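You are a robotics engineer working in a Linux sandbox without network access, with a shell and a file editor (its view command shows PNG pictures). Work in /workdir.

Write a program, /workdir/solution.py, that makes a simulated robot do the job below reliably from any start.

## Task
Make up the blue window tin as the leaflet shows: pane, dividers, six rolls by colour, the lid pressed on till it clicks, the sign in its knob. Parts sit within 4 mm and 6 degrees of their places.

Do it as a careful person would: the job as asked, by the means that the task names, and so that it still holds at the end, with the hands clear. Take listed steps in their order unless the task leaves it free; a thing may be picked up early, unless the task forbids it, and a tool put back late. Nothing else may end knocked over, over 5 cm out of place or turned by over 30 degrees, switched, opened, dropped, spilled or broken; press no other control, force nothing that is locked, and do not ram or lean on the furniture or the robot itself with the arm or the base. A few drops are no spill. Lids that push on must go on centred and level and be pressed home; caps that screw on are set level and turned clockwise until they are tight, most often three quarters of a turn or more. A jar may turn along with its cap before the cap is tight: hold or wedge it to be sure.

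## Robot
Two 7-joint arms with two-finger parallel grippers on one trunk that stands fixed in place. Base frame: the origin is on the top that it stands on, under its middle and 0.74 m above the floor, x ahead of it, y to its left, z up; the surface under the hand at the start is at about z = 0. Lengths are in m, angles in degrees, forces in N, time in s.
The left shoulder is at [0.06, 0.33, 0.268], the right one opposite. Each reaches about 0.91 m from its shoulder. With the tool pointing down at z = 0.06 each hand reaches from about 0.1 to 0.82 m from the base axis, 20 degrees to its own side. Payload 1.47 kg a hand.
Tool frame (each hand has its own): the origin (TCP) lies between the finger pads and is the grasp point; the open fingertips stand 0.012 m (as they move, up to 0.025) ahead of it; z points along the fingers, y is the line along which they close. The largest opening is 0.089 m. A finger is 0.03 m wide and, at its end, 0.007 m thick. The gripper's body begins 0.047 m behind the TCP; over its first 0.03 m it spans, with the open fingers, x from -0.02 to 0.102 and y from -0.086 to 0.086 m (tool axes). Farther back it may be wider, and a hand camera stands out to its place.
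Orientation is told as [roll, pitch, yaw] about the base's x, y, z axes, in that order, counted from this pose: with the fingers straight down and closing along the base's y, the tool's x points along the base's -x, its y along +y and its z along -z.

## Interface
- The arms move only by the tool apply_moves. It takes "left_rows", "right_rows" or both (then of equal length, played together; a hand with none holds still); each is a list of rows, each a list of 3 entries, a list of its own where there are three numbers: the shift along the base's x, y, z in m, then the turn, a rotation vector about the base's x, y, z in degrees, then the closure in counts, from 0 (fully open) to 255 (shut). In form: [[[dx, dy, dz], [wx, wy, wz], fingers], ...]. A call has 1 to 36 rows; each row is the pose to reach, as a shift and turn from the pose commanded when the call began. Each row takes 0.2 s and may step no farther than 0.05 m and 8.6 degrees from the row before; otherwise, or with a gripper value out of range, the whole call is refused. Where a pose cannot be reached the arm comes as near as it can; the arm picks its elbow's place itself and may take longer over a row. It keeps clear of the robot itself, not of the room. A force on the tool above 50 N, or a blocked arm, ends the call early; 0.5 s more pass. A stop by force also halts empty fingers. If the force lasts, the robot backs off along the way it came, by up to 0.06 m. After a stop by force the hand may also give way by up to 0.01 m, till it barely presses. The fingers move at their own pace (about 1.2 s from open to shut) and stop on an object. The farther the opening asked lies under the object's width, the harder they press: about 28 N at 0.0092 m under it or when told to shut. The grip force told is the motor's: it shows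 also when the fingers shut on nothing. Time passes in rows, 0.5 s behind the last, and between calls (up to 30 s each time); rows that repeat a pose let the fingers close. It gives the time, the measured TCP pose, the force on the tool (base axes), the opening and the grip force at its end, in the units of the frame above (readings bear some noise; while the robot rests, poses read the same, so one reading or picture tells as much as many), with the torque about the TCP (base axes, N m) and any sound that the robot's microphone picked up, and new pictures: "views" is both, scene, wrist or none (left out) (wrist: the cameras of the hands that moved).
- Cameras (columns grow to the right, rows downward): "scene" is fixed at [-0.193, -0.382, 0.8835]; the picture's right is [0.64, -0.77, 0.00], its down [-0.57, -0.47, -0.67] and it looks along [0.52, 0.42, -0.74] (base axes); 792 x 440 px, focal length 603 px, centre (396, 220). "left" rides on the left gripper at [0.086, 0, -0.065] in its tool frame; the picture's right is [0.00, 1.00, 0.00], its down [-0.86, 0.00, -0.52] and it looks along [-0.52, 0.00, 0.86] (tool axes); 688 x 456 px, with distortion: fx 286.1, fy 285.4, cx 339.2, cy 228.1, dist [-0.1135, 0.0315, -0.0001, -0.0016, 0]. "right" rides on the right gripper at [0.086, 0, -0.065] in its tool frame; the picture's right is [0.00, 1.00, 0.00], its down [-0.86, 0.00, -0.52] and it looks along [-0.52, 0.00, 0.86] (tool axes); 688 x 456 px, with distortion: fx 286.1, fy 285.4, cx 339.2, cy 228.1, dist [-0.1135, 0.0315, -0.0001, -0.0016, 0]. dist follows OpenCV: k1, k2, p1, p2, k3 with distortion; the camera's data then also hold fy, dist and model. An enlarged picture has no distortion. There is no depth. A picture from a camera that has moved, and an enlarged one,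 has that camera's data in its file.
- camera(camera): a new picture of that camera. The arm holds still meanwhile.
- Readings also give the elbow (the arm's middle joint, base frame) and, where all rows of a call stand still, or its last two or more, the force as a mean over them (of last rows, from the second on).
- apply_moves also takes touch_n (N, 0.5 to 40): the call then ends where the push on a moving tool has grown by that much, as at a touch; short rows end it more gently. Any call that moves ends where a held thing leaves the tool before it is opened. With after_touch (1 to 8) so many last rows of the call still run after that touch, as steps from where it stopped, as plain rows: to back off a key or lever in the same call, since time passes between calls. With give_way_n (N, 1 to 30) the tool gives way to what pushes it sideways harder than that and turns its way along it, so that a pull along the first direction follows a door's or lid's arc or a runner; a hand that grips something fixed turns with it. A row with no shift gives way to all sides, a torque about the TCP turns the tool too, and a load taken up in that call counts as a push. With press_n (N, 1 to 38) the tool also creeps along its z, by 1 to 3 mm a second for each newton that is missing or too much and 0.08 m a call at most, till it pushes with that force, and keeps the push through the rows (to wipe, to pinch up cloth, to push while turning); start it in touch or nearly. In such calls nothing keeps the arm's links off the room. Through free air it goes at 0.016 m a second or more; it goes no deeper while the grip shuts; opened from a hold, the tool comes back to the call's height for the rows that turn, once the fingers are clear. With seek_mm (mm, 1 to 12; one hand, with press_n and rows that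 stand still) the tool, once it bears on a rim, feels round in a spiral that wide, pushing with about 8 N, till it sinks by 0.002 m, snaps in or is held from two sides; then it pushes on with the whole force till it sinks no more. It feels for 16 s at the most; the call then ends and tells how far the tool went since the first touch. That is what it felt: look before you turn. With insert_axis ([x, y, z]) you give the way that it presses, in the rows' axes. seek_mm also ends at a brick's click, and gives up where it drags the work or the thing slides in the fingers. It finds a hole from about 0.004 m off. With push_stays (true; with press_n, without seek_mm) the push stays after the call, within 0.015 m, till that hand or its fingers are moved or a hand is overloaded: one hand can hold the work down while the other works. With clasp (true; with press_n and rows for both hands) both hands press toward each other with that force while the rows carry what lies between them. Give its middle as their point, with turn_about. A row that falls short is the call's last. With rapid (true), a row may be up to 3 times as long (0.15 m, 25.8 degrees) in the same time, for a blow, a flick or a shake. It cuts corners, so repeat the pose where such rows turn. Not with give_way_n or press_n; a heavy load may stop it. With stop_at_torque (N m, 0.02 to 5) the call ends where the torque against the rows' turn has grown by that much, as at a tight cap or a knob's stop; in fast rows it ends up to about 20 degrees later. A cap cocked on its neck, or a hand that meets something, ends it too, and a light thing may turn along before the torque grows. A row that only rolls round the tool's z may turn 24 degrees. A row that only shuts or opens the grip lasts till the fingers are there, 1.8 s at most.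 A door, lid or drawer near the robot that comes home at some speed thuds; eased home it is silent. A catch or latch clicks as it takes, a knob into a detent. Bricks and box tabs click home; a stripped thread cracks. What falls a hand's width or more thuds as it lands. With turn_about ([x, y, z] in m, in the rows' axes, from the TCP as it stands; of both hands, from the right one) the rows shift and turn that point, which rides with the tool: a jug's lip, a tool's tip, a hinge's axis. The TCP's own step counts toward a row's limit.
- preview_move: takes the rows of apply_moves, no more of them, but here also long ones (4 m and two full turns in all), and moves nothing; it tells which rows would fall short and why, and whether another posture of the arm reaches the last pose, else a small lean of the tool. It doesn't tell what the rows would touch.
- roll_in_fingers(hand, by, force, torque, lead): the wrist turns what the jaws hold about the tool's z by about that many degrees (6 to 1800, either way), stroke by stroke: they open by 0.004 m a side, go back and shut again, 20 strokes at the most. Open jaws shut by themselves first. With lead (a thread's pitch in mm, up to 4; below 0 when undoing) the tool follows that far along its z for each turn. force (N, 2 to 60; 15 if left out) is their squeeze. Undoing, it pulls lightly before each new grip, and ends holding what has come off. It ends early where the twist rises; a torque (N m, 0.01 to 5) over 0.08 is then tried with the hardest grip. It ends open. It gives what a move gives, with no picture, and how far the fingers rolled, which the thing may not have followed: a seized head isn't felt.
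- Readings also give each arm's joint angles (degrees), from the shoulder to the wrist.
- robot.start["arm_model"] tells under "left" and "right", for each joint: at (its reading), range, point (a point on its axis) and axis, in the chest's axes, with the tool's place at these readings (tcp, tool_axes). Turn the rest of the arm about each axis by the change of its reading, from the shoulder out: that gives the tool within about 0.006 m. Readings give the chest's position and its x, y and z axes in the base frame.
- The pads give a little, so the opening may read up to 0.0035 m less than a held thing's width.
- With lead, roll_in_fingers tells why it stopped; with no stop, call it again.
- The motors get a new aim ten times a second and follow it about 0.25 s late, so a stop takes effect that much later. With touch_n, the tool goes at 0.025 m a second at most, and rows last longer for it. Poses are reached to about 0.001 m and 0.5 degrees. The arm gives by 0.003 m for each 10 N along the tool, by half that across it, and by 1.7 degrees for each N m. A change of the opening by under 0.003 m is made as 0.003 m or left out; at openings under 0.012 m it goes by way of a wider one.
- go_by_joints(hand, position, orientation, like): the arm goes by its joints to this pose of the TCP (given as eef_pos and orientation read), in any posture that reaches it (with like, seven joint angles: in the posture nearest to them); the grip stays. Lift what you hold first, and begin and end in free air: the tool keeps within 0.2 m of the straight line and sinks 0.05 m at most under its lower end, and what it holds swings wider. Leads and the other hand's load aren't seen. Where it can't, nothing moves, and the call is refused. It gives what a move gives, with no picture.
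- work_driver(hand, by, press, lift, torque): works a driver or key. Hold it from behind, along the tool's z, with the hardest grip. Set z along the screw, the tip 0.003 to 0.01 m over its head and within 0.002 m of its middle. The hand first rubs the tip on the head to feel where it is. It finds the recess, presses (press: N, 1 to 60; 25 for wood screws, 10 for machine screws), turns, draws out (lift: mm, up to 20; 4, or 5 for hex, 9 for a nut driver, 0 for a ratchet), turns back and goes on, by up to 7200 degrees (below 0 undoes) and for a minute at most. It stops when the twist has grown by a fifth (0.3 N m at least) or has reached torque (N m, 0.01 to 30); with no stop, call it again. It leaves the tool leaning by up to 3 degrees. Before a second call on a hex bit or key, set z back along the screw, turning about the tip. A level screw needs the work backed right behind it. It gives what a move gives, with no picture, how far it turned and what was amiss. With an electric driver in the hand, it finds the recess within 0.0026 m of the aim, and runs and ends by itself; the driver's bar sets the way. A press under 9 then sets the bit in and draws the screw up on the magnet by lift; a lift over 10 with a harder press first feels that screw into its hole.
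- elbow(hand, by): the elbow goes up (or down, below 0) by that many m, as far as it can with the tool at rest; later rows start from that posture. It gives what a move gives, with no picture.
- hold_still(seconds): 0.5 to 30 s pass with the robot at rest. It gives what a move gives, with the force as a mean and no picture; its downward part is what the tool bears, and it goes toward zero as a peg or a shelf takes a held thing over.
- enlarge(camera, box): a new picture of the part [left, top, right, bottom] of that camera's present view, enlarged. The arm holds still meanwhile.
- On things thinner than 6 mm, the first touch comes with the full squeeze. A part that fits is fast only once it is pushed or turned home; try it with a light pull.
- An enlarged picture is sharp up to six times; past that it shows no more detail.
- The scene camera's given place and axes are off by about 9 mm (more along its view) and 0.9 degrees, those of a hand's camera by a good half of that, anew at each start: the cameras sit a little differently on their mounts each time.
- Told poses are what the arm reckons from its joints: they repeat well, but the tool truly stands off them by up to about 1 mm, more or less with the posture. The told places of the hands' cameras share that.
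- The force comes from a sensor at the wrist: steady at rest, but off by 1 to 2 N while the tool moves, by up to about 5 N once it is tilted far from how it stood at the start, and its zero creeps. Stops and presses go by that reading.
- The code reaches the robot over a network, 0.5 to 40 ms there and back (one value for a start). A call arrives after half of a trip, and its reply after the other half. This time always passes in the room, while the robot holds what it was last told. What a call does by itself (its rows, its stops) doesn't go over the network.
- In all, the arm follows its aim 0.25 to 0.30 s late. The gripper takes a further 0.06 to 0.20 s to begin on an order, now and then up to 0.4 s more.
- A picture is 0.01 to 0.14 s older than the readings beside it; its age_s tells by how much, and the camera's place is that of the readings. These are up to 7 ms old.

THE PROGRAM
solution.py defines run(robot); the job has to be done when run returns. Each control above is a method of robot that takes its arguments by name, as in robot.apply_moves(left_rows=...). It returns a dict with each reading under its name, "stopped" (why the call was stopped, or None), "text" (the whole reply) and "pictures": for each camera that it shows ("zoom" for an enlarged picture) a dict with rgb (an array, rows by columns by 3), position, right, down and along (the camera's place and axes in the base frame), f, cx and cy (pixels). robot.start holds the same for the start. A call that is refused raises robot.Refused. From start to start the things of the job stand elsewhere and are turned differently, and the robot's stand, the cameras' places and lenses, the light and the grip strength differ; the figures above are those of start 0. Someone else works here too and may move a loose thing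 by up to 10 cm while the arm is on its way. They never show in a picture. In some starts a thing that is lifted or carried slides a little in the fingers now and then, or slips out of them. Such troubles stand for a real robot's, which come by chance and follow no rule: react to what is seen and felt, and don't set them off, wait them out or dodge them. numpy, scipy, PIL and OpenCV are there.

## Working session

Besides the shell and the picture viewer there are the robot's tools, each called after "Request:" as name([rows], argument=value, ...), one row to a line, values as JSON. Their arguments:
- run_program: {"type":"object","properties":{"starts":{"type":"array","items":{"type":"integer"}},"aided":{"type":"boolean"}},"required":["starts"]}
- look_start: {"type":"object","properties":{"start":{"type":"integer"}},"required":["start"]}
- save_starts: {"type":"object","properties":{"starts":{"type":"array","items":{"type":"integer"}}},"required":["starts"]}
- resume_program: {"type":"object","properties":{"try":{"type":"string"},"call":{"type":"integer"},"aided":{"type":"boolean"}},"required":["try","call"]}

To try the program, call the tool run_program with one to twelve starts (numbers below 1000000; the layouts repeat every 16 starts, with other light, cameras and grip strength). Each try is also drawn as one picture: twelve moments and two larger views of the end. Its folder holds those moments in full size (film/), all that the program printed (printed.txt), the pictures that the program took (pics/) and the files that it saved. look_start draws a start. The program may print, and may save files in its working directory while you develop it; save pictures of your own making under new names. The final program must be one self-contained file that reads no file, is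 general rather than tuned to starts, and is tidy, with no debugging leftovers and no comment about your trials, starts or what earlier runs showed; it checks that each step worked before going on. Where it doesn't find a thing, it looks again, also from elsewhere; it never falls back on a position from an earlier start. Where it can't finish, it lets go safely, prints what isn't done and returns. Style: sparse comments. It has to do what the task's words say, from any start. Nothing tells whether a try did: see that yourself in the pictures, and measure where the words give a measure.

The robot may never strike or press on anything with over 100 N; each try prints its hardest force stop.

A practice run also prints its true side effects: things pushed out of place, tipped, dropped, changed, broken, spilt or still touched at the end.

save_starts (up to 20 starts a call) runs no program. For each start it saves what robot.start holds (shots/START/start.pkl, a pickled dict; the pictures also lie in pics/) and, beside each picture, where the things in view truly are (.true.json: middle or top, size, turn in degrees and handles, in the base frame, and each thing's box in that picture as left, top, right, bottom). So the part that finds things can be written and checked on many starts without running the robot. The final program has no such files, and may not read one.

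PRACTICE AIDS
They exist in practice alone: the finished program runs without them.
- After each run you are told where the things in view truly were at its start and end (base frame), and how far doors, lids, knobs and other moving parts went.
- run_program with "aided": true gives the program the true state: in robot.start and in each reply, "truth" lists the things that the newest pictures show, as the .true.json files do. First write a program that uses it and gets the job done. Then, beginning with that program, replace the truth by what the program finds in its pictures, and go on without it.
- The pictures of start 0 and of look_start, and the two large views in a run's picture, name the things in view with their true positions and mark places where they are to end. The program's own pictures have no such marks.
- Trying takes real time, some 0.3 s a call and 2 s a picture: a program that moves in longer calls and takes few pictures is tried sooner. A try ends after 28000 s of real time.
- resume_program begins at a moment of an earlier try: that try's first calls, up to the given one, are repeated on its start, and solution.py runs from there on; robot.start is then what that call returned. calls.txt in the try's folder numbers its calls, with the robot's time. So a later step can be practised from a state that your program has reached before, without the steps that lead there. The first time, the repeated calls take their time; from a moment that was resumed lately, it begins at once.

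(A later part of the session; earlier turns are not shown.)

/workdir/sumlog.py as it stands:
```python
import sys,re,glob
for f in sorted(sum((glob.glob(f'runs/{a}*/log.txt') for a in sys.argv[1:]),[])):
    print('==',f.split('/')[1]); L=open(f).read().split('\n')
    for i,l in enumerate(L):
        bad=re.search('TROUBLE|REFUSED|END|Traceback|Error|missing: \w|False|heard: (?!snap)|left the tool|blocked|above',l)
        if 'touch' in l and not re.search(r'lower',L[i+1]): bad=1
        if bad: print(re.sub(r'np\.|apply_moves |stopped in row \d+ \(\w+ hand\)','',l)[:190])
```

Request:
run_program(starts=[204,208,202,212], aided=true)

```text
start 204: the program ran to its end; ended at 1257 s after 646 calls; force stops 0; side effects: none; picture: runs/014_start204/film.png
truly, at the start (base frame, m): blue window tin middle [0.273, 0.016, 0.045], turned 166.0 degrees; window pane middle [0.413, 0.336, 0.05], turned -86.0 degrees; long divider middle [0.363, 0.332, 0.036], turned -86.0 degrees; short divider middle [0.265, 0.296, 0.036], turned -86.0 degrees; short divider middle [0.311, 0.359, 0.036], turned -86.0 degrees; yellow sign middle [0.213, 0.322, 0.036], turned -86.0 degrees; white cracker roll middle [0.403, -0.308, 0.057], turned -168.0 degrees; white cracker roll middle [0.524, -0.447, 0.025], turned 2.0 degrees; pink cracker roll middle [0.431, -0.476, 0.025], turned -2.0 degrees; pink cracker roll middle [0.491, -0.141, 0.057], turned 100.0 degrees; green cracker roll middle [0.413, -0.198, 0.057], turned -137.0 degrees; green cracker roll middle [0.522, -0.221, 0.057], turned 59.0 degrees; blue tin lid middle [0.239, -0.245, 0.036], turned 104.0 degrees; cracker tin leaflet middle [0.605, 0.071, 0.133], turned -84.0 degrees; slotted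 board middle [0.313, 0.329, 0.011], turned -86.0 degrees; roll board middle [0.37, -0.266, 0.004], turned -84.0 degrees
truly, at the end (base frame, m): blue window tin middle [0.274, 0.016, 0.045], turned 166.0 degrees; window pane middle [0.291, 0.087, 0.046], turned -14.0 degrees; short divider middle [0.238, 0.023, 0.032], turned -103.0 degrees; short divider middle [0.308, 0.007, 0.032], turned 76.0 degrees; yellow sign middle [0.274, 0.018, 0.151], turned -14.0 degrees; white cracker roll middle [0.351, 0.031, 0.053], turned -47.0 degrees; pink cracker roll middle [0.282, 0.048, 0.053], turned -70.0 degrees; green cracker roll middle [0.211, 0.066, 0.053], turned -75.0 degrees; blue tin lid middle [0.274, 0.018, 0.108], turned -13.0 degrees; slotted board middle [0.311, 0.329, 0.011], turned -86.0 degrees; roll board middle [0.37, -0.266, 0.004], turned -84.0 degrees
The tin is made up.

start 208: the program ran to its end; ended at 1389 s after 736 calls; force stops 0; side effects: none; picture: runs/014_start208/film.png
truly, at the start (base frame, m): blue window tin middle [0.314, 0.148, 0.045], turned 152.0 degrees; window pane middle [0.493, 0.438, 0.05], turned -92.0 degrees; long divider middle [0.443, 0.44, 0.036], turned -92.0 degrees; short divider middle [0.342, 0.415, 0.036], turned -92.0 degrees; short divider middle [0.394, 0.473, 0.036], turned -92.0 degrees; yellow sign middle [0.293, 0.447, 0.036], turned -92.0 degrees; white cracker roll middle [0.386, -0.199, 0.057], turned 97.0 degrees; white cracker roll middle [0.458, -0.265, 0.057], turned 120.0 degrees; pink cracker roll middle [0.356, -0.355, 0.025], turned 174.0 degrees; pink cracker roll middle [0.471, -0.074, 0.057], turned -126.0 degrees; green cracker roll middle [0.379,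 -0.058, 0.057], turned 79.0 degrees; green cracker roll middle [0.462, -0.158, 0.057], turned -86.0 degrees; blue tin lid middle [0.209, -0.136, 0.038], turned 88.0 degrees; roll board middle [0.329, -0.145, 0.004], turned -96.0 degrees; cracker tin leaflet middle [0.628, 0.136, 0.133], turned -96.0 degrees; slotted board middle [0.393, 0.443, 0.011], turned -92.0 degrees
truly, at the end (base frame, m): blue window tin middle [0.316, 0.152, 0.045], turned 151.0 degrees; window pane middle [0.352, 0.216, 0.046], turned 151.0 degrees; short divider middle [0.284, 0.167, 0.032], turned 61.0 degrees; yellow sign middle [0.317, 0.153, 0.151], turned 151.0 degrees; pink cracker roll middle [0.332, 0.181, 0.053], turned -152.0 degrees; green cracker roll middle [0.268, 0.215, 0.053], turned -63.0 degrees; blue tin lid middle [0.317, 0.153, 0.108], turned 151.0 degrees; roll board middle [0.329, -0.145, 0.004], turned -96.0 degrees; slotted board middle [0.391, 0.442, 0.011], turned -93.0 degrees
green roll: the green roll has been moved
green roll: the green roll is not where it was
The tin is made up.

start 202: the program ran to its end; ended at 1391 s after 728 calls; force stops 0; side effects: none; picture: runs/014_start202/film.png
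truly, at the start (base frame, m): blue window tin middle [0.264, 0.186, 0.045], turned 109.0 degrees; window pane middle [0.486, 0.448, 0.05], turned -98.0 degrees; long divider middle [0.437, 0.455, 0.036], turned -98.0 degrees; short divider middle [0.333, 0.438, 0.036], turned -98.0 degrees; short divider middle [0.391, 0.491, 0.036], turned -98.0 degrees; yellow sign middle [0.288, 0.475, 0.036], turned -98.0 degrees; white cracker roll middle [0.388, -0.157, 0.057], turned -84.0 degrees; white cracker roll middle [0.57, -0.303, 0.025], turned -98.0 degrees; pink cracker roll middle [0.379, -0.281, 0.057], turned 9.0 degrees; pink cracker roll middle [0.476, -0.078, 0.057], turned -124.0 degrees; green cracker roll middle [0.382, -0.056, 0.057], turned -134.0 degrees; green cracker roll middle [0.561, -0.251, 0.025], turned -98.0 degrees; blue tin lid middle [0.21, -0.143, 0.038], turned 71.0 degrees; roll board middle [0.337, -0.153, 0.004], turned -94.0 degrees; cracker tin leaflet middle [0.627, 0.192, 0.133], turned -94.0 degrees; slotted board middle [0.387, 0.461, 0.011], turned -98.0 degrees
truly, at the end (base frame, m): blue window tin middle [0.264, 0.188, 0.045], turned 109.0 degrees; window pane middle [0.333, 0.211, 0.046], turned 109.0 degrees; yellow sign middle [0.266, 0.188, 0.151], turned 109.0 degrees; blue tin lid middle [0.265, 0.188, 0.108], turned 109.0 degrees; roll board middle [0.337, -0.153, 0.004], turned -94.0 degrees; slotted board middle [0.386, 0.462, 0.011], turned -98.0 degrees
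white roll: the fingers met something beside the white roll
white roll: the fingers met something beside the white roll
The tin is made up.

start 212: the program ran to its end; ended at 1363 s after 745 calls; force stops 0; side effects: none; picture: runs/014_start212/film.png
truly, at the start (base frame, m): blue window tin middle [0.212, -0.036, 0.045], turned -12.0 degrees; window pane middle [0.399, 0.305, 0.05], turned -88.0 degrees; long divider middle [0.349, 0.303, 0.036], turned -88.0 degrees; short divider middle [0.251, 0.269, 0.036], turned -88.0 degrees; short divider middle [0.298, 0.331, 0.036], turned -88.0 degrees; yellow sign middle [0.199, 0.296, 0.036], turned -88.0 degrees; white cracker roll middle [0.402, -0.305, 0.057], turned -71.0 degrees; white cracker roll middle [0.53, -0.477, 0.025], turned 10.0 degrees; pink cracker roll middle [0.415, -0.389, 0.057], turned -31.0 degrees; pink cracker roll middle [0.47, -0.209, 0.057], turned -111.0 degrees; green cracker roll middle [0.389, -0.221, 0.057], turned -111.0 degrees; green cracker roll middle [0.495, -0.293, 0.057], turned -44.0 degrees; blue tin lid middle [0.271, -0.325, 0.038], turned -81.0 degrees; cracker tin leaflet middle [0.585, 0.019, 0.133], turned -84.0 degrees; roll board middle [0.35, -0.313, 0.004], turned -81.0 degrees; slotted board middle [0.299, 0.301, 0.011], turned -88.0 degrees
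truly, at the end (base frame, m): blue window tin middle [0.212, -0.035, 0.045], turned -11.0 degrees; window pane middle [0.198, -0.107, 0.046], turned -11.0 degrees; short divider middle [0.177, -0.027, 0.032], turned -101.0 degrees; short divider middle [0.248, -0.041, 0.032], turned -102.0 degrees; yellow sign middle [0.212, -0.037, 0.151], turned -11.0 degrees; white cracker roll middle [0.136, -0.055, 0.053], turned -90.0 degrees; pink cracker roll middle [0.207, -0.065, 0.053], turned 45.0 degrees; green cracker roll middle [0.277, -0.082, 0.053], turned -36.0 degrees; blue tin lid middle [0.212, -0.037, 0.108], turned -11.0 degrees; slotted board middle [0.298, 0.301, 0.011], turned -87.0 degrees; roll board middle [0.35, -0.313, 0.004], turned -81.0 degrees
green roll: the green roll has been moved
green roll: the green roll is not where it was
The tin is made up.
```

```bash
cd /workdir && cp main.py main_v1.py
python3 sumlog.py 014; grep -A14 "inspect:lid" runs/014_start208/log.txt | cut -c1-170; grep -B3 -A6 "has been moved" runs/014_start2{08,12}/log.txt -h| cut -c1-150
```

```text
== 014_start202
   573   #288 right [570.2 -304.6 67.8] F [-0.3, 0.2, 0.2] w 0.0595 : touch
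   573 TROUBLE #288 pick:white_roll the fingers met something beside the white roll [0.44]
   607   #303 right [569.9 -303.1 66.7] F [-0.3, -0.2, 0.2] w 0.0595 : touch
   607 TROUBLE #303 pick:white_roll the fingers met something beside the white roll [0.45]
  1318 check:sign #680 False [0.65] [1.7 -1.6 -3.2][-5.5 -0.3 -0.2] vs truth [1.2 -0.5 -3.4] tilt 4
  1391 END [('white roll', 3), ('sign', 2)]
== 014_start204
  1257 END []
== 014_start208
   495 tin_in_place #252 (False_, [0.92])
   600 tin_in_place #307 (False_, [0.9])
   707 tin_in_place #362 (False_, [0.94])
   947 tin_in_place #486 (False_, [0.95])
  1043 TROUBLE #537 pick:green_roll the green roll has been moved [0.14]
  1060 TROUBLE #549 inspect:green_roll the green roll is not where it was [0.2]
  1239 tin_in_place #646 (False_, [0.82])
  1389 END [('green roll', 3)]
== 014_start212
   933 TROUBLE #500 pick:green_roll the green roll has been moved [0.14]
   949 TROUBLE #512 inspect:green_roll the green roll is not where it was [0.14]
  1363 END [('green roll', 3)]
  1206 inspect:lid #631 right [0.93] [209.8 -135.8 7.9][0.0 0.0 88.2] vs truth [0.2 -0.8 -0.6] tilt 0
  1232 pick:lid #642 right [1.0] tilt 0 0.024
  1239 tin_in_place #646 (np.False_, [0.82])
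  1253 check:white_roll #657 True [0.73] [-1.0 0.1 0.0][0.0 0.0 -0.0] vs truth [0.2 0.3 0.0] tilt 0
  1253 check:white_roll #657 True [0.82] [-0.7 1.0 -0.2][0.0 0.0 -0.0] vs truth [0.3 0.7 -0.2] tilt 0
  1253 check:pink_roll #657 True [0.81] [0.3 -0.0 -1.1][0.0 0.0 -0.0] vs truth [-0.4 -0.1 -1.1] tilt 0
  1253 check:pink_roll #657 True [0.9] [-1.7 0.1 -1.2][0.0 0.0 -0.0] vs truth [-0.9 0.6 -1.2] tilt 0
  1253 check:green_roll #657 True [0.73] [-0.6 0.2 -0.4][0.0 0.0 -0.0] vs truth [-0.1 0.3 -0.4] tilt 0
  1253 check:green_roll #657 True [0.72] [-0.1 -1.2 -1.2][0.0 0.0 -0.0] vs truth [-1.1 -1.1 -1.2] tilt 0
  1253 review #657 left [315.1 149.9 0.0][0.0 0.0 151.2] vs truth [-0.0 -0.7 -0.0] tilt 0
  1273   #664 apply_moves right [315.0 149.4 142.4] F [0.4, -0.2, -2.4] w 0.024 stopped in row 33 (right hand): touch
  1273 lower #664 [0.3 -0.5 3.5][-0.0 -0.1 -0.1]
  1277   #666 apply_moves right [316.1 152.3 141.0] F [-4.2, -9.5, 22.5] w 0.024 heard: snap
  1298 check:lid #682 True [0.87] [0.3 -0.3 -0.8][-0.1 -0.0 0.0] vs truth [-0.8 -0.4 -0.8] tilt 0
  1298 review:lid #682 right [318.0 152.6 0.0][0.0 0.0 151.5] vs truth [-1.4 0.0 -0.0] tilt 0
  1018 check:green_roll #523 True [0.89] [-0.8 -1.0 -0.2][0.0 0.0 -0.0] vs truth [1.0 0.4 -0.2] tilt 0
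  1018 review:green_roll #523 right [315.6 149.2 0.0][0.0 0.0 151.9] vs truth [-0.9 -0.4 -0.0] tilt 0
  1034 inspect:green_roll #532 right [0.93] [462.4 -158.7 56.9][0.0 0.0 0.0] vs truth [0.4 -0.7 -0.1] tilt 0
  1043 TROUBLE #537 pick:green_roll the green roll has been moved [0.14]
  1046 recover #539 
  1060 TROUBLE #549 inspect:green_roll the green roll is not where it was [0.2]
  1060 recover #549 
  1094 find_parts #574 missing: 
  1117 inspect:green_roll #584 right [0.92] [458.9 -88.4 56.3][0.0 0.0 0.0] vs truth [0.9 -0.4 -0.7] tilt 0
  1137 pick:green_roll #593 right [0.95] tilt 0 0.0492
--
   907 check:pink_roll #485 True [0.85] [2.2 -1.0 -0.6][0.0 0.0 0.0] vs truth [0.9 -0.5 -0.6] tilt 0
   907 review:pink_roll #485 right [212.3 -36.7 0.0][0.0 0.0 -11.2] vs truth [0.6 -0.1 -0.0] tilt 0
   922 inspect:green_roll #495 right [0.81] [389.7 -221.1 56.3][0.0 0.0 0.0] vs truth [0.7 -0.1 -0.7] tilt 0
   933 TROUBLE #500 pick:green_roll the green roll has been moved [0.14]
   935 recover #502 
   949 TROUBLE #512 inspect:green_roll the green roll is not where it was [0.14]
   949 recover #512 
   982 find_parts #537 missing: 
  1005 inspect:green_roll #547 right [0.78] [495.7 -292.5 56.4][0.0 0.0 0.0] vs truth [0.7 0.5 -0.6] tilt 0
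  1025 pick:green_roll #556 right [0.98] tilt 0 0.0502/workdir/sumlog.py:5: SyntaxWarning: invalid escape sequence '\w'
  bad=re.search('TROUBLE|REFUSED|END|Traceback|Error|missing: \w|False|heard: (?!snap)|left the tool|blocked|above',l)
```

View /workdir/runs/014_start208/film.png

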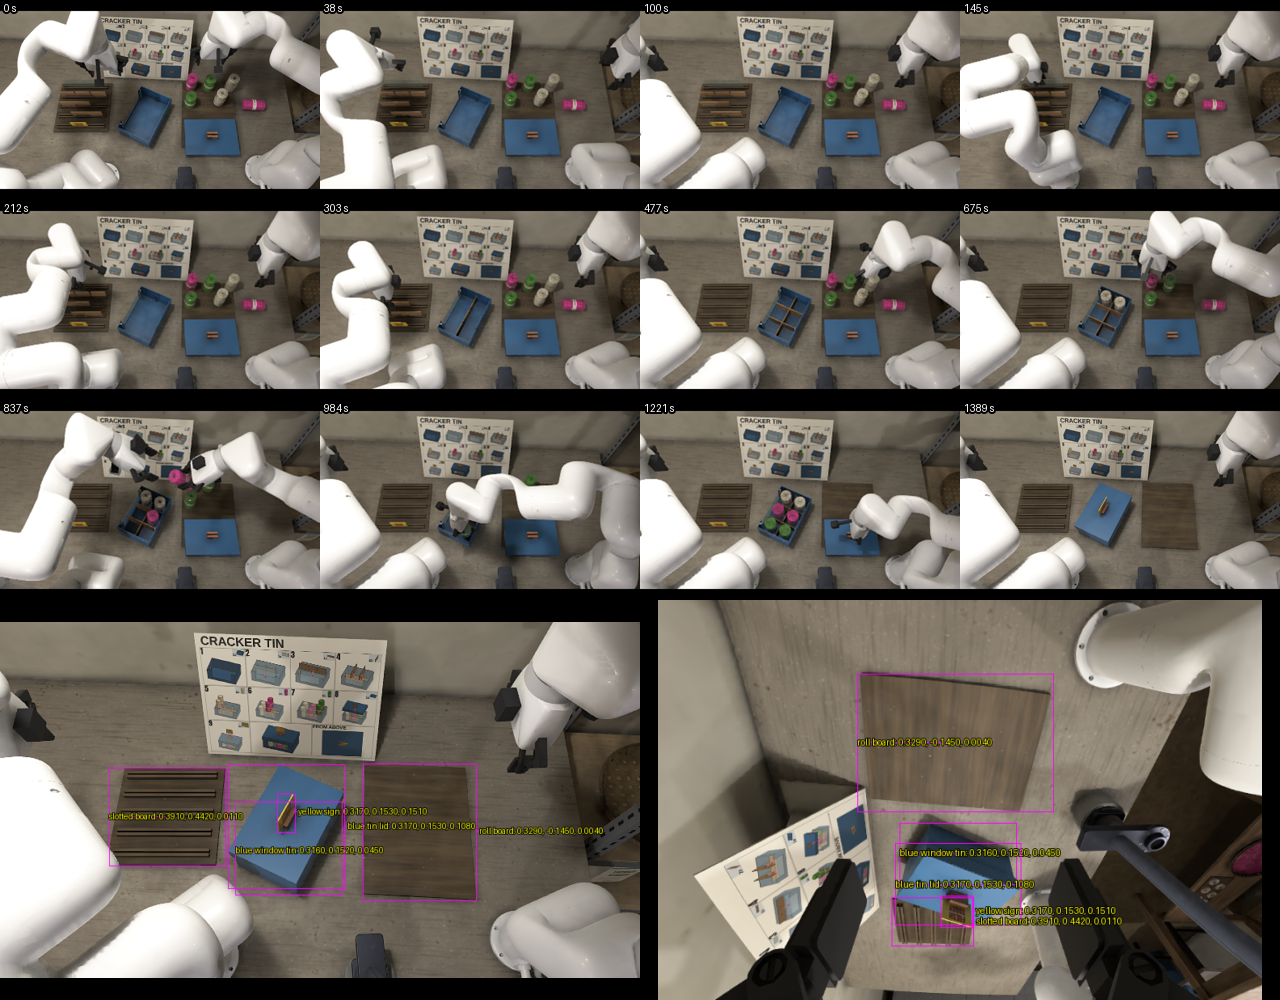

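```bash
cd /workdir && wc -l main.py devtail.py && sed -n 1,420p main.py
```

```text
 1014 main.py
   83 devtail.py
 1097 total
"""Makes up the blue window tin: pane, dividers, six rolls, lid and sign."""
from contextlib import suppress
from itertools import product

import cv2
import numpy as np
from scipy.spatial.transform import Rotation

UP = np.array([0.0, 0.0, 1.0])
MM = 0.001
OPEN = 0.089
FLOOR = 0.004


def frame(x=0.0, y=0.0, z=0.0, roll=0.0, pitch=0.0, yaw=0.0):
    pose = np.eye(4)
    pose[:3, :3] = Rotation.from_euler("xyz", [roll, pitch, yaw], degrees=True).as_matrix()
    pose[:3, 3] = x, y, z
    return pose


def apply(pose, points):
    return np.asarray(points) @ pose[:3, :3].T + pose[:3, 3]


def unit(v):
    return v / (np.linalg.norm(v, axis=-1, keepdims=True) + 1e-12)


def heading(pose):
    return np.degrees(np.arctan2(pose[1, 0], pose[0, 0]))


def apart(a, b):
    return np.linalg.norm(a[:2, 3] - b[:2, 3])


def tilt_of(pose):
    return np.degrees(np.arccos(min(pose[2, 2], 1)))


def turn_between(a, b):
    return Rotation.from_matrix(b[:3, :3] @ a[:3, :3].T).as_rotvec(degrees=True)


def levelled(pose):
    return frame(*pose[:3, 3], yaw=heading(pose))


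def at_height(pose, z):
    return frame(z=z - pose[2, 3]) @ pose


inverse = np.linalg.inv
DOWN = frame(pitch=180)

# Weights of log red, green and blue that are higher on a thing than beside it.
BLUE = (-1.0, 0.0, 1.0)
BRIGHT = (0.33, 0.33, 0.33)
DARK = (-0.33, -0.33, -0.33)
TAN = (0.8, 0.2, -0.5)
YELLOW = (-1.0, 1.6, -0.6)
GLASS = (-3.0, 1.7, 1.5)
PINK = (0.6, -1.0, 0.4)
GREEN = (-0.5, 1.0, -0.5)
TINTS = {"white": BRIGHT, "pink": PINK, "green": GREEN}


class Boxes:
    """A thing made of boxes, each (x0, x1, y0, y1, z0, z1) in mm."""

    def __init__(self, boxes, tint, step=7, bevel=0.0, above=-np.inf):
        self.tint, self.bevel = tint, bevel * MM
        boxes = np.array(boxes, float).reshape(-1, 3, 2) * MM
        self.low, self.high = boxes.min(2), boxes.max(2)
        samples, axes = [], np.eye(3)
        for low, high in zip(self.low, self.high):
            for k, s, t in product(range(3), (-1, 1), (-1, 1)):
                if high[k] > low[k]:
                    a, b = s * axes[k - 1], t * axes[k - 2]
                    count = max(3, round((high[k] - low[k]) / (step * MM)))
                    for u in np.arange(1, count + 1) / (count + 1):
                        point = low + (high - low) * ((a + b > 0) + u * axes[k])
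                        samples.append((point, axes[k], a, b))
        self.samples = np.array([s for s in samples if s[0][2] > above * MM]).transpose(1, 0, 2)

    def outline(self, eye):
        """Points of the silhouette, with its direction and the way out of it."""
        points, along, a, b = self.samples
        sight = eye - points
        out = unit(np.cross(along, sight))
        out *= np.sign((out * (a + b)).sum(1))[:, None]
        ray = (points + 0.5 * MM * out - eye)[:, None] + 1e-12
        t = np.stack([(self.low - eye) / ray, (self.high - eye) / ray])
        backed = (t.min(0).max(2) <= t.max(0).min(2)).any(1)
        keep = ((a * sight).sum(1) * (b * sight).sum(1) < 0) & ~backed
        points = points - self.bevel * np.minimum((out * a).sum(1), (out * b).sum(1))[:, None] * out
        return points[keep], along[keep], out[keep]

    def distance(self, points):
        d = np.maximum(self.low - points[:, None], points[:, None] - self.high)
        return (np.linalg.norm(np.maximum(d, 0), axis=2) + np.minimum(d.max(2), 0)).min(1)


class Cylinder:
    """A cracker roll about its middle, with its axis along z. The crackers show inside a clear film."""
    radius, half, film = 0.0235, 0.0472, 0.0016
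    ring = np.array([(np.cos(a), np.sin(a), 0) for a in np.arange(40) * np.pi / 20])

    def __init__(self, tint):
        self.tint = tint

    def outline(self, eye):
        facing, parts = self.ring @ eye > self.radius, []
        for side in (-1, 1):
            on_end = side * eye[2] > self.half
            rim = self.ring[facing != on_end]
            parts.append((self.radius * rim + side * self.half * UP, np.cross(UP, rim), rim if on_end else side * UP + 0 * rim))
            if np.linalg.norm(eye[:2]) > 2 * self.radius:
                a = np.arctan2(eye[1], eye[0]) + side * np.arccos(self.radius / np.linalg.norm(eye[:2]))
                out = np.tile([np.cos(a), np.sin(a), 0], (20, 1))
                parts.append((self.radius * out + np.linspace(-0.045, 0.045, 20)[:, None] * UP, UP + 0 * out, out))
        return map(np.concatenate, zip(*parts))

    def distance(self, points):
        d = np.stack([np.hypot(points[:, 0], points[:, 1]) - self.radius, abs(points[:, 2]) - self.half], 1)
        return np.linalg.norm(np.maximum(d, 0), axis=1) + np.minimum(d.max(1), 0) - self.film


class RollEnd(Cylinder):
    """The rim and the hole of a roll's upper end."""

    def outline(self, eye):
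        out = np.r_[self.ring, self.ring[::2]]
        radius = np.repeat([0.0243, 0.0082], [40, 20])[:, None]
        return radius * out + 0.0468 * UP, np.cross(UP, out), out


def face(length, width, z, tint, step=7):
    return Boxes([(-length / 2, length / 2, -width / 2, width / 2, z, z)], tint, step)


def mirrored(*boxes):
    return [(side * x0, side * x1, *rest) for x0, x1, *rest in boxes for side in (-1, 1)]


TIN = Boxes([(-111.5, 111.5, -76.5, 76.5, 0, 20), (-111.5, 111.5, 73.5, 76.5, 0, 90), (-114.7, 114.7, 76.5, 79.7, 74.5, 78)]
            + mirrored((108.5, 111.5, -76.5, 76.5, 0, 90), (111.5, 114.7, -76.5, 76.5, 74.5, 78),
                       (77.3, 111.5, -76.5, -73.5, 0, 90), (78, 92, -73.5, -65.7, 0, 86)), BLUE, bevel=0.9)
ROLL_END = RollEnd(None)


def fingertips(width):
    return 0.025 - 0.013 * (width / 0.089) ** 2.3


def finger(width, side):
    """Points on the hull of one finger and its links, in the tool frame."""
    tip = fingertips(width)
    levels = ((tip, 0.015, 0.007), (tip - 0.01, 0.015, 0.013), (-0.02, 0.016, 0.018), (-0.047, 0.02, 0.042), (-0.077, 0.02, 0.045))
    return np.array([(x, side * (width / 2 + y), z) for z, half, thick in levels for x in (-half, 0, half) for y in (0, thick)])


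class View:
    """One picture. The mount is its camera's error (m, degrees), shared with the hand that refines it."""

    def __init__(self, picture, mount, tool, width):
        self.picture, self.mount, self.cache = picture, mount, {}
        self.told = np.eye(4)
        self.told[:3, :3] = Rotation.from_matrix(np.array([picture[k] for k in ("right", "down", "along")]).T).as_matrix()
        self.told[:3, 3] = picture["position"]
        self.log = np.log(picture["rgb"].astype(np.float32) + 15)
        self.free = np.ones(self.log.shape[:2], np.uint8)
        for side in (-1, 1):
            hull = finger(width, side)
            hull = apply(tool, hull[hull[:, 2] > -0.05])
            hull = cv2.convexHull(self.project(hull).clip(-5000, 5000).astype(np.int32))
            cv2.fillConvexPoly(self.free, hull, 0)
        self.free[[0, 1, -2, -1]] = self.free[:, [0, 1, -2, -1]] = 0

    def camera(self, change=0):
        return self.told @ frame(*(self.mount + change))

    def project(self, points, change=0):
        p = self.picture
        v = apply(inverse(self.camera(change)), points)
        depth = np.maximum(v[..., 2], 0.5 * np.hypot(v[..., 0], v[..., 1]) + 1e-6)
        x, y = v[..., 0] / depth, v[..., 1] / depth
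        k1, k2, p1, p2, k3 = p.get("dist", np.zeros(5))
        r = x * x + y * y
        x, y = x * k + 2 * p1 * x * y + p2 * (r + 2 * x * x), y * k + p1 * (r + 2 * y * y) + 2 * p2 * x * y
        return np.stack([p["cx"] + p["f"] * x, p["cy"] + p.get("fy", p["f"]) * y], -1).astype(np.float32) - 0.5

    def sees(self, uv):
        return sample(self.free, uv, cv2.INTER_NEAREST, cv2.BORDER_CONSTANT) > 0

    def edges(self, tint, blur):
        key = tint, round(float(blur) * 2) / 2
        if key not in self.cache:
            self.cache[key] = edge_field(self.log, tint, max(key[1], 0.8))
        return self.cache[key]

    def outline(self, shape, pose):
        """The shape's visible outline: its points, their pixels and the normals in the picture."""
        points, along, out = shape.outline((inverse(pose) @ self.camera())[:3, 3])
        uv, ahead, outside = self.project(apply(pose, [points, points + MM * along, points + MM * out]))
        normal = unit(ahead - uv)[:, ::-1] * np.float32([1, -1])
        normal *= np.sign((normal * (outside - uv)).sum(1))[:, None]
        seen = self.sees(uv)
        return points[seen], uv[seen], normal[seen]

    def flow(self, points, pose, with_mount=False):
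        """How the pixels shift with the pose's six values (and with the mount's)."""
        steps = np.diag([MM, MM, MM, 0.3, 0.3, 0.3])
        moved = [self.project(apply(pose @ frame(*s), points)) for s in steps]
        if with_mount:
            moved += [self.project(apply(pose, points), s) for s in steps]
        size = np.resize(steps.sum(0), len(moved))
        return (np.array(moved) - self.project(apply(pose, points))) / size[:, None, None]


def sample(image, uv, mode=cv2.INTER_LINEAR, border=cv2.BORDER_REPLICATE):
    if not uv.size:
        return np.zeros(uv.shape[:-1] + image.shape[2:], image.dtype)
    grid = uv.astype(np.float32).reshape(-1, uv.shape[-2], 2)
    return cv2.remap(image, grid, None, mode, borderMode=border).reshape(uv.shape[:-1] + image.shape[2:])


def edge_field(log, tint, blur, knee=0.12):
    """Edge vectors of length below one: downhill in the tint, or at doubled angles if there is none."""
    weights = np.float32([tint] if tint else [BRIGHT, BLUE, PINK])
    smooth = cv2.GaussianBlur(log @ weights.T, (0, 0), blur).reshape(*log.shape[:2], -1)
    dy, dx = np.gradient(smooth, axis=(0, 1))
    g = -(dx + 1j * dy) * np.float32(2.5 * np.hypot(blur, 1))
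    g = g[..., 0] / (abs(g[..., 0]) + 2 * knee) if tint else (g * g).sum(2) / ((abs(g) ** 2).sum(2) + knee ** 2)
    return np.dstack([g.real, g.imag]).astype(np.float32)


def directions(normal, tint):
    x, y = normal.T
    return normal if tint else np.stack([x * x - y * y, 2 * x * y], 1)


def search(views, shape, pose, spread, rounds=4, tries=1500):
    """The pose within the spread (m, degrees) whose outline lies best on edges."""
    spread, random = np.array(spread, float), np.random.default_rng(0)
    for _ in range(rounds):
        steps = random.uniform(-1, 1, (tries, 6)) * spread
        steps[0], score = 0, np.zeros(tries)
        for view in views:
            points, uv, normal = view.outline(shape, pose)
            if len(points):
                shift = np.tensordot(steps, view.flow(points, pose), 1)
                field = view.edges(shape.tint, min(np.abs(shift[:50]).mean() / 4, 3))
                found = sample(field, uv + shift, cv2.INTER_NEAREST, cv2.BORDER_CONSTANT)
                score += found.reshape(tries, -1) @ directions(normal, shape.tint).ravel()
        pose = pose @ frame(*steps[score.argmax()])
        spread = spread * 0.45
    return pose


def match(view, shape, pose, window):
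    """For each point of the outline: the offset of the edge nearby, in pixels, and its strength."""
    points, uv, normal = view.outline(shape, pose)
    offsets = np.arange(-window - 1, window + 1.1, 0.5)
    line = uv[:, None] + offsets[:, None] * normal[:, None]
    profile = (sample(view.edges(shape.tint, 1), line) * directions(normal, shape.tint)[:, None]).sum(2) * view.sees(line)
    peak = (profile[:, 1:-1] > profile[:, :-2]) & (profile[:, 1:-1] >= profile[:, 2:])
    best = (peak * profile[:, 1:-1] * np.exp(-0.5 * (offsets[1:-1] / window) ** 2)).argmax(1)
    rows = np.arange(len(points))
    a, b, c = (profile[rows, best + k] for k in range(3))
    offset = offsets[best + 1] + 0.25 * (a - c) / np.minimum(a - 2 * b + c, -1e-6) * peak[rows, best]
    return points, normal, offset, np.maximum(b, 0) * peak[rows, best]


def refine(views, shape, pose, spread, windows=(4, 3, 2, 2), mount=None):
    """Least squares on the outline's edges; given the views' mount, that is refined as well."""
    scale = np.array(spread, float) if mount is None else np.r_[spread, [5 * MM] * 3, [0.6] * 3]
    for window in windows:
        slopes, offsets, strengths = [], [], []
        for view in views:
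            points, normal, offset, strength = match(view, shape, pose, window)
            slopes.append((view.flow(points, pose, mount is not None) * normal).sum(2).T * scale)
            offsets.append(offset)
            strengths.append(strength)
        slope, offset, strength = map(np.concatenate, (slopes, offsets, strengths))
        prior = np.zeros(len(scale)) if mount is None else np.r_[np.zeros(6), mount / scale[6:]]
        step = np.zeros(len(scale))
        for width in np.geomspace(window, window / 3, 5):
            weighted = slope.T * strength ** 2 / (1 + ((offset - slope @ step) / width) ** 2) ** 2
            step = np.linalg.solve(weighted @ slope + 2 * np.eye(len(scale)), weighted @ offset - 2 * prior)
        pose = pose @ frame(*(step * scale)[:6])
        if mount is not None:
            mount += (step * scale)[6:]
    return pose


def support(views, shape, pose, window=2):
    """The share of the visible outline that lies on edges."""
    hits = []
    for view in views:
        _, _, offset, strength = match(view, shape, pose, window)
        hits += list(np.clip(strength / 0.4, 0, 1) * (abs(offset) < 0.75 * window))
    return sum(hits) / max(len(hits), 20)


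def fit(views, shape, pose, spread):
    pose = refine(views, shape, search(views, shape, pose, spread), spread)
    return pose, support(views, shape, pose)


CELL = 0.003
GRID = np.stack(np.meshgrid(np.arange(0.03, 0.69, CELL), np.arange(-0.69, 0.75, CELL), 0), -1)[:, :, 0]


def sweep(views, shape, rest, level, turns, count, avoid=(), blur=1.5):
    """Likely places on the table of a shape in that resting pose, by its outline at one level; best first."""
    points, _, out = shape.outline(apply(inverse(rest), 10 * UP))
    points, out = apply(rest, points), out @ rest[:3, :3].T
    points, out = (a[abs(points[:, 2] - level) < 0.03] for a in (points, out))
    field, seen = 0, 0
    for view in views:
        uv = view.project(GRID + level * UP)
        free = cv2.erode(view.sees(uv).astype(np.float32), np.ones((5, 5)))[..., None]
        field += edge_field(sample(cv2.blur(view.log, (2, 2)), uv), shape.tint, blur) * free
        seen += free
    field /= np.maximum(seen, 2)
    reach = int(np.linalg.norm(points[:, :2], axis=1).max() / CELL) + 2
    scores = []
    for turn in turns:
        kernel = np.zeros((2 * reach + 1, 2 * reach + 1, 2), np.float32)
        columns, rows = (np.round(apply(frame(yaw=turn), points)[:, :2] / CELL).astype(int) + reach).T
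        np.add.at(kernel, (rows, columns), directions(unit(apply(frame(yaw=turn), out)[:, :2]), shape.tint) / len(points))
        scores.append(sum(cv2.filter2D(field[..., k], -1, kernel[..., k], borderType=cv2.BORDER_CONSTANT) for k in (0, 1)))
    best, score, found = np.argmax(scores, 0), np.max(scores, 0), []
    for thing in avoid:
        score[thing.distance(GRID.reshape(-1, 3) + 0.02 * UP).reshape(score.shape) < 0.018] = -1
    for _ in range(count):
        at = np.unravel_index(score.argmax(), score.shape)
        found.append(frame(*GRID[at], yaw=turns[best[at]]) @ rest)
        score[np.linalg.norm(GRID - GRID[at], axis=2) < 0.035] = -1
    return found


def best_fit(views, shape, guesses, spread):
    return max((fit(views, shape, pose, spread) for pose in guesses), key=lambda found: found[1], default=(None, 0))


def colour_of(views, pose):
    ring, values = Cylinder.ring[::4], []
    for view in views:
        eye = (inverse(pose) @ view.camera())[:3, 3]
        if abs(unit(eye)[2]) > 0.7:
            points = 0.017 * ring + np.sign(eye[2]) * Cylinder.half * UP
        else:
            points = Cylinder.radius * unit(eye * [1, 1, 0]) + np.r_[-0.04:-0.015:5j, 0.015:0.04:5j][:, None] * UP
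        uv = view.project(apply(pose, points))
        values += list(sample(view.log, uv)[view.sees(uv)] @ GREEN)
    green = np.median(values or [0])
    return "green" if green > 0.22 else "pink" if green < -0.22 else "white"


def crinkles(view, pose):
    """How rough a roll's end is along its radii: the open end is crinkled, the folded one smooth."""
    points = np.arange(0.005, 0.0215, MM)[:, None, None] * Cylinder.ring + Cylinder.half * UP
    shade = sample(cv2.GaussianBlur(view.log @ np.float32(BRIGHT), (0, 0), 1.5), view.project(apply(pose, points)))
    return np.median(abs(np.diff(shade, axis=0)))


class Trouble(Exception):
    """A step did not go as it should."""


class Unreachable(Trouble):
    """The arm did not get to a pose."""


class Thing:
    def __init__(self, name, shape, body=None, pose=None):
        self.name, self.shape, self.body, self.pose = name, shape, body or shape, pose

    def distance(self, points):
        return self.body.distance(apply(inverse(self.pose), points))


class Part(Thing):
    """A thing that goes into the tin. Its seat is its pose in the tin's frame."""
    turns, tilts = (0, 180), (0, 15, -15, 25, -25, 35, -35)
    placed, tries, lying = False, 0, False

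    def set_pose(self, pose, inside=False):
        self.pose = pose

    def hold(self, tilt=0):
        """The tool's pose in the part's frame, leaning about the line along which the fingers close."""
        tip, sin, cos = fingertips(self.thickness), np.sin(np.radians(tilt)), np.cos(np.radians(tilt))
        z = self.top - self.depth + tip * cos + 0.011 * abs(sin)
        return frame(x=(tip - 0.008) * sin, z=z) @ DOWN @ frame(pitch=tilt)


class Plate(Part):
    thickness, depth, opening, squeeze, release = 0.003, 0.02, 0.022, 0.0, 0.016

    def __init__(self, name, length, height, tint, seat):
        box = [(-length / 2, length / 2, -1.5, 1.5, 14, height)]
        super().__init__(name, Boxes(box, tint, step=4))
        self.edge = Boxes(box, None if tint is GLASS else tint, step=4, above=height - 1)
        self.top, self.size, self.seat = height * MM, length / 2 * MM + 0.02, seat

    def set_pose(self, pose, inside=False):
        self.pose = pose
        self.shape = self.edge if inside else self.body
        self.spread = [0, 0.003, 0.004, 0, 1.5, 1] if inside else [0.01, 0.004, 0.003, 3, 1, 2]


class Roll(Part):
    thickness, depth, opening, squeeze, release = 0.05, 0.019, 0.064, 0.04, 0.053
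    top, turns = 0.049, range(0, 360, 20)
```

```bash
cd /workdir && cat devtail.py && cat sumlog.py
```

```text
# ======== development logging only ========
import pickle as _pk, time as _time, traceback as _tb
_LOG = open('log.txt', 'w')
_S = {}
def _log(*a):
    print('%6.0f' % _S['spy'].clock, *a, file=_LOG, flush=True)
def _f(v, k=1000): return '[' + ' '.join('%.1f' % (x * k) for x in v) + ']'
def _p(p): return 'None' if p is None else _f(p[:3, 3]) + _f(Rotation.from_matrix(p[:3, :3]).as_euler('xyz', degrees=True), 1)
def _d(a, b):
    d = inverse(a) @ b
    return _f(d[:3, 3]) + _f(Rotation.from_matrix(d[:3, :3]).as_rotvec(degrees=True), 1)
class _Spy:
    def __init__(s, robot):
        s._r, s.n, s.log, s.Refused, s.last, s.tag, s.clock, s.truth, s.hide = robot, 0, [], robot.Refused, robot.start, [], 0, [], True
        s.start = {k: v for k, v in robot.start.items() if k != 'truth'}
    def __getattr__(s, name):
        f = getattr(s._r, name)
        def call(**kw):
            s.n += 1
            try: r = f(**kw)
            except s.Refused as e:
                _log('  REFUSED #%d' % s.n, name, kw.get('hand'), np.round(kw.get('position', 0), 3), np.round(kw.get('orientation', 0)), str(e)[:200]); raise
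            if 'left_eef_pos' in r: s.last = r; s.clock = r['clock']
            truth = r.pop('truth', None)
            if truth: s.truth = truth
            extra = [l for l in r['text'].split('\n') if not l.startswith(('left', 'right', 'chest', 'clock'))]
            if extra and name not in ('camera', 'enlarge'):
                k = kw.get('hand') or ('left' if 'left_rows' in kw else 'right')
                _log('  #%d' % s.n, name, k, _f(r[k + '_eef_pos']), 'F', r[k + '_wrist_force'], 'w', r[k + '_width'], ' | '.join(extra).split('; the commanded')[0].replace('the force on the tool changed by as much as was asked','touch')[:160])
            for k, p in r.get('pictures', {}).items():
                s.log.append(dict({a: b for a, b in p.items() if a != 'rgb'}, n=s.n, side=kw.get('camera', k), tag=' '.join(s.tag), truth=truth,
                    state={a: b for a, b in s.last.items() if a.startswith(('left', 'right'))}))
            return r
        return call
def _true(thing):
    if thing.pose is None: return ''
    c = apply(thing.pose, UP * (0 if isinstance(thing, Roll) else getattr(thing, 'top', 0.09) / 2) + [0, 0.0015 * (thing.name == 'tin'), 0])
    T = [t for t in _S['spy'].truth if thing.name.replace(' roll', ' cracker').replace('tin', 'window tin') in t['name'] and 'leaflet' not in t['name']]
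    if not T: return ''
    t = min(T, key=lambda t: np.linalg.norm(t['centre'] - c))
    return 'vs truth %s tilt %s' % (_f(thing.pose[:3, :3].T @ (c - t['centre'])), t['tilt'])
def _wrap(cls, name, after=None):
    f = getattr(cls, name)
    def g(self, *a, **k):
        spy = _S['spy']; label = name + ''.join(':' + x.name.replace(' ', '_') for x in a if isinstance(x, Thing)); spy.tag.append(label); _S['fits'] = []
        try:
            r = f(self, *a, **k)
            if after: _log(label, '#%d' % spy.n, after(self, r, *a))
            return r
        except Trouble as e:
            if not getattr(e, 'told', 0): e.told = 1; _log('TROUBLE #%d' % spy.n, label, e, _S['fits'][-3:])
            raise
        finally: spy.tag.pop()
    setattr(cls, name, g)
_support = support
def support(*a, **k):
    r = _support(*a, **k); _S['fits'].append(round(float(r), 2)); return r
_crinkles = crinkles
def crinkles(*a):
    r = _crinkles(*a); _log('   crinkles %.4f' % r, _S['fits'][-1:]); return r
_wrap(Job, 'overview'); _wrap(Job, 'recover', lambda j, r: '')
_wrap(Job, 'calibrate', lambda j, r, h, g: (h.side, _S['fits'], _f(h.mount[:3]), _f(h.mount[3:], 1), _p(j.tin.pose), _true(j.tin)))
_wrap(Job, 'find_parts', lambda j, r, v: 'missing: ' + ','.join(t.name for t in [j.leaflet] + j.parts if t.pose is None))
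_wrap(Job, 'inspect', lambda j, r, h, p: ' '.join(map(str, (h.side, _S['fits'], _p(p.pose), _true(p)))))
_wrap(Job, 'review', lambda j, r, h, *a: ' '.join(map(str, (h.side, _p(j.tin.pose), _true(j.tin)))))
_wrap(Job, 'check', lambda j, r, v, p: ' '.join(map(str, (p.placed, _S['fits'], p.pose is not None and _d(j.seat(p), p.pose), _true(p)))))
_wrap(Job, 'pick', lambda j, r, h, p, hold, pose: ' '.join(map(str, (h.side, _S['fits'], 'tilt %.0f' % tilt_of(h.pose @ DOWN), h.width))))
_wrap(Job, 'hand_over', lambda j, r, *a: _S['fits'])
_wrap(Job, 'tin_in_place', lambda j, r, *a: (r, _S['fits']))
_wrap(Job, 'lower', lambda j, r, h, seat, hold, *a: _d(seat, h.pose @ inverse(hold)))
_wrap(Job, 'set_in'); _wrap(Job, 'press_lid')
_run = run
def run(robot):
    spy = _S['spy'] = _Spy(robot); _S['fits'] = []; jobs = []; init = Job.__init__
    def keep(j, r): init(j, r); jobs.append(j)
    Job.__init__ = keep
    try: _run(spy)
    except Exception: _log(_tb.format_exc()); raise
    finally:
        _log('END', [(p.name, p.tries) for p in jobs[0].parts if p.tries != 1 or not p.placed])
        _pk.dump(spy.log, open('meta.pkl', 'wb')); _pk.dump({h.side: h.mount for h in jobs[0].hands}, open('mount.pkl', 'wb'))
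import sys,re,glob
for f in sorted(sum((glob.glob(f'runs/{a}*/log.txt') for a in sys.argv[1:]),[])):
    print('==',f.split('/')[1]); L=open(f).read().split('\n')
    for i,l in enumerate(L):
        bad=re.search('TROUBLE|REFUSED|END|Traceback|Error|missing: \w|False|heard: (?!snap)|left the tool|blocked|above',l)
        if 'touch' in l and not re.search(r'lower',L[i+1]): bad=1
        if bad: print(re.sub(r'np\.|apply_moves |stopped in row \d+ \(\w+ hand\)','',l)[:190])
```

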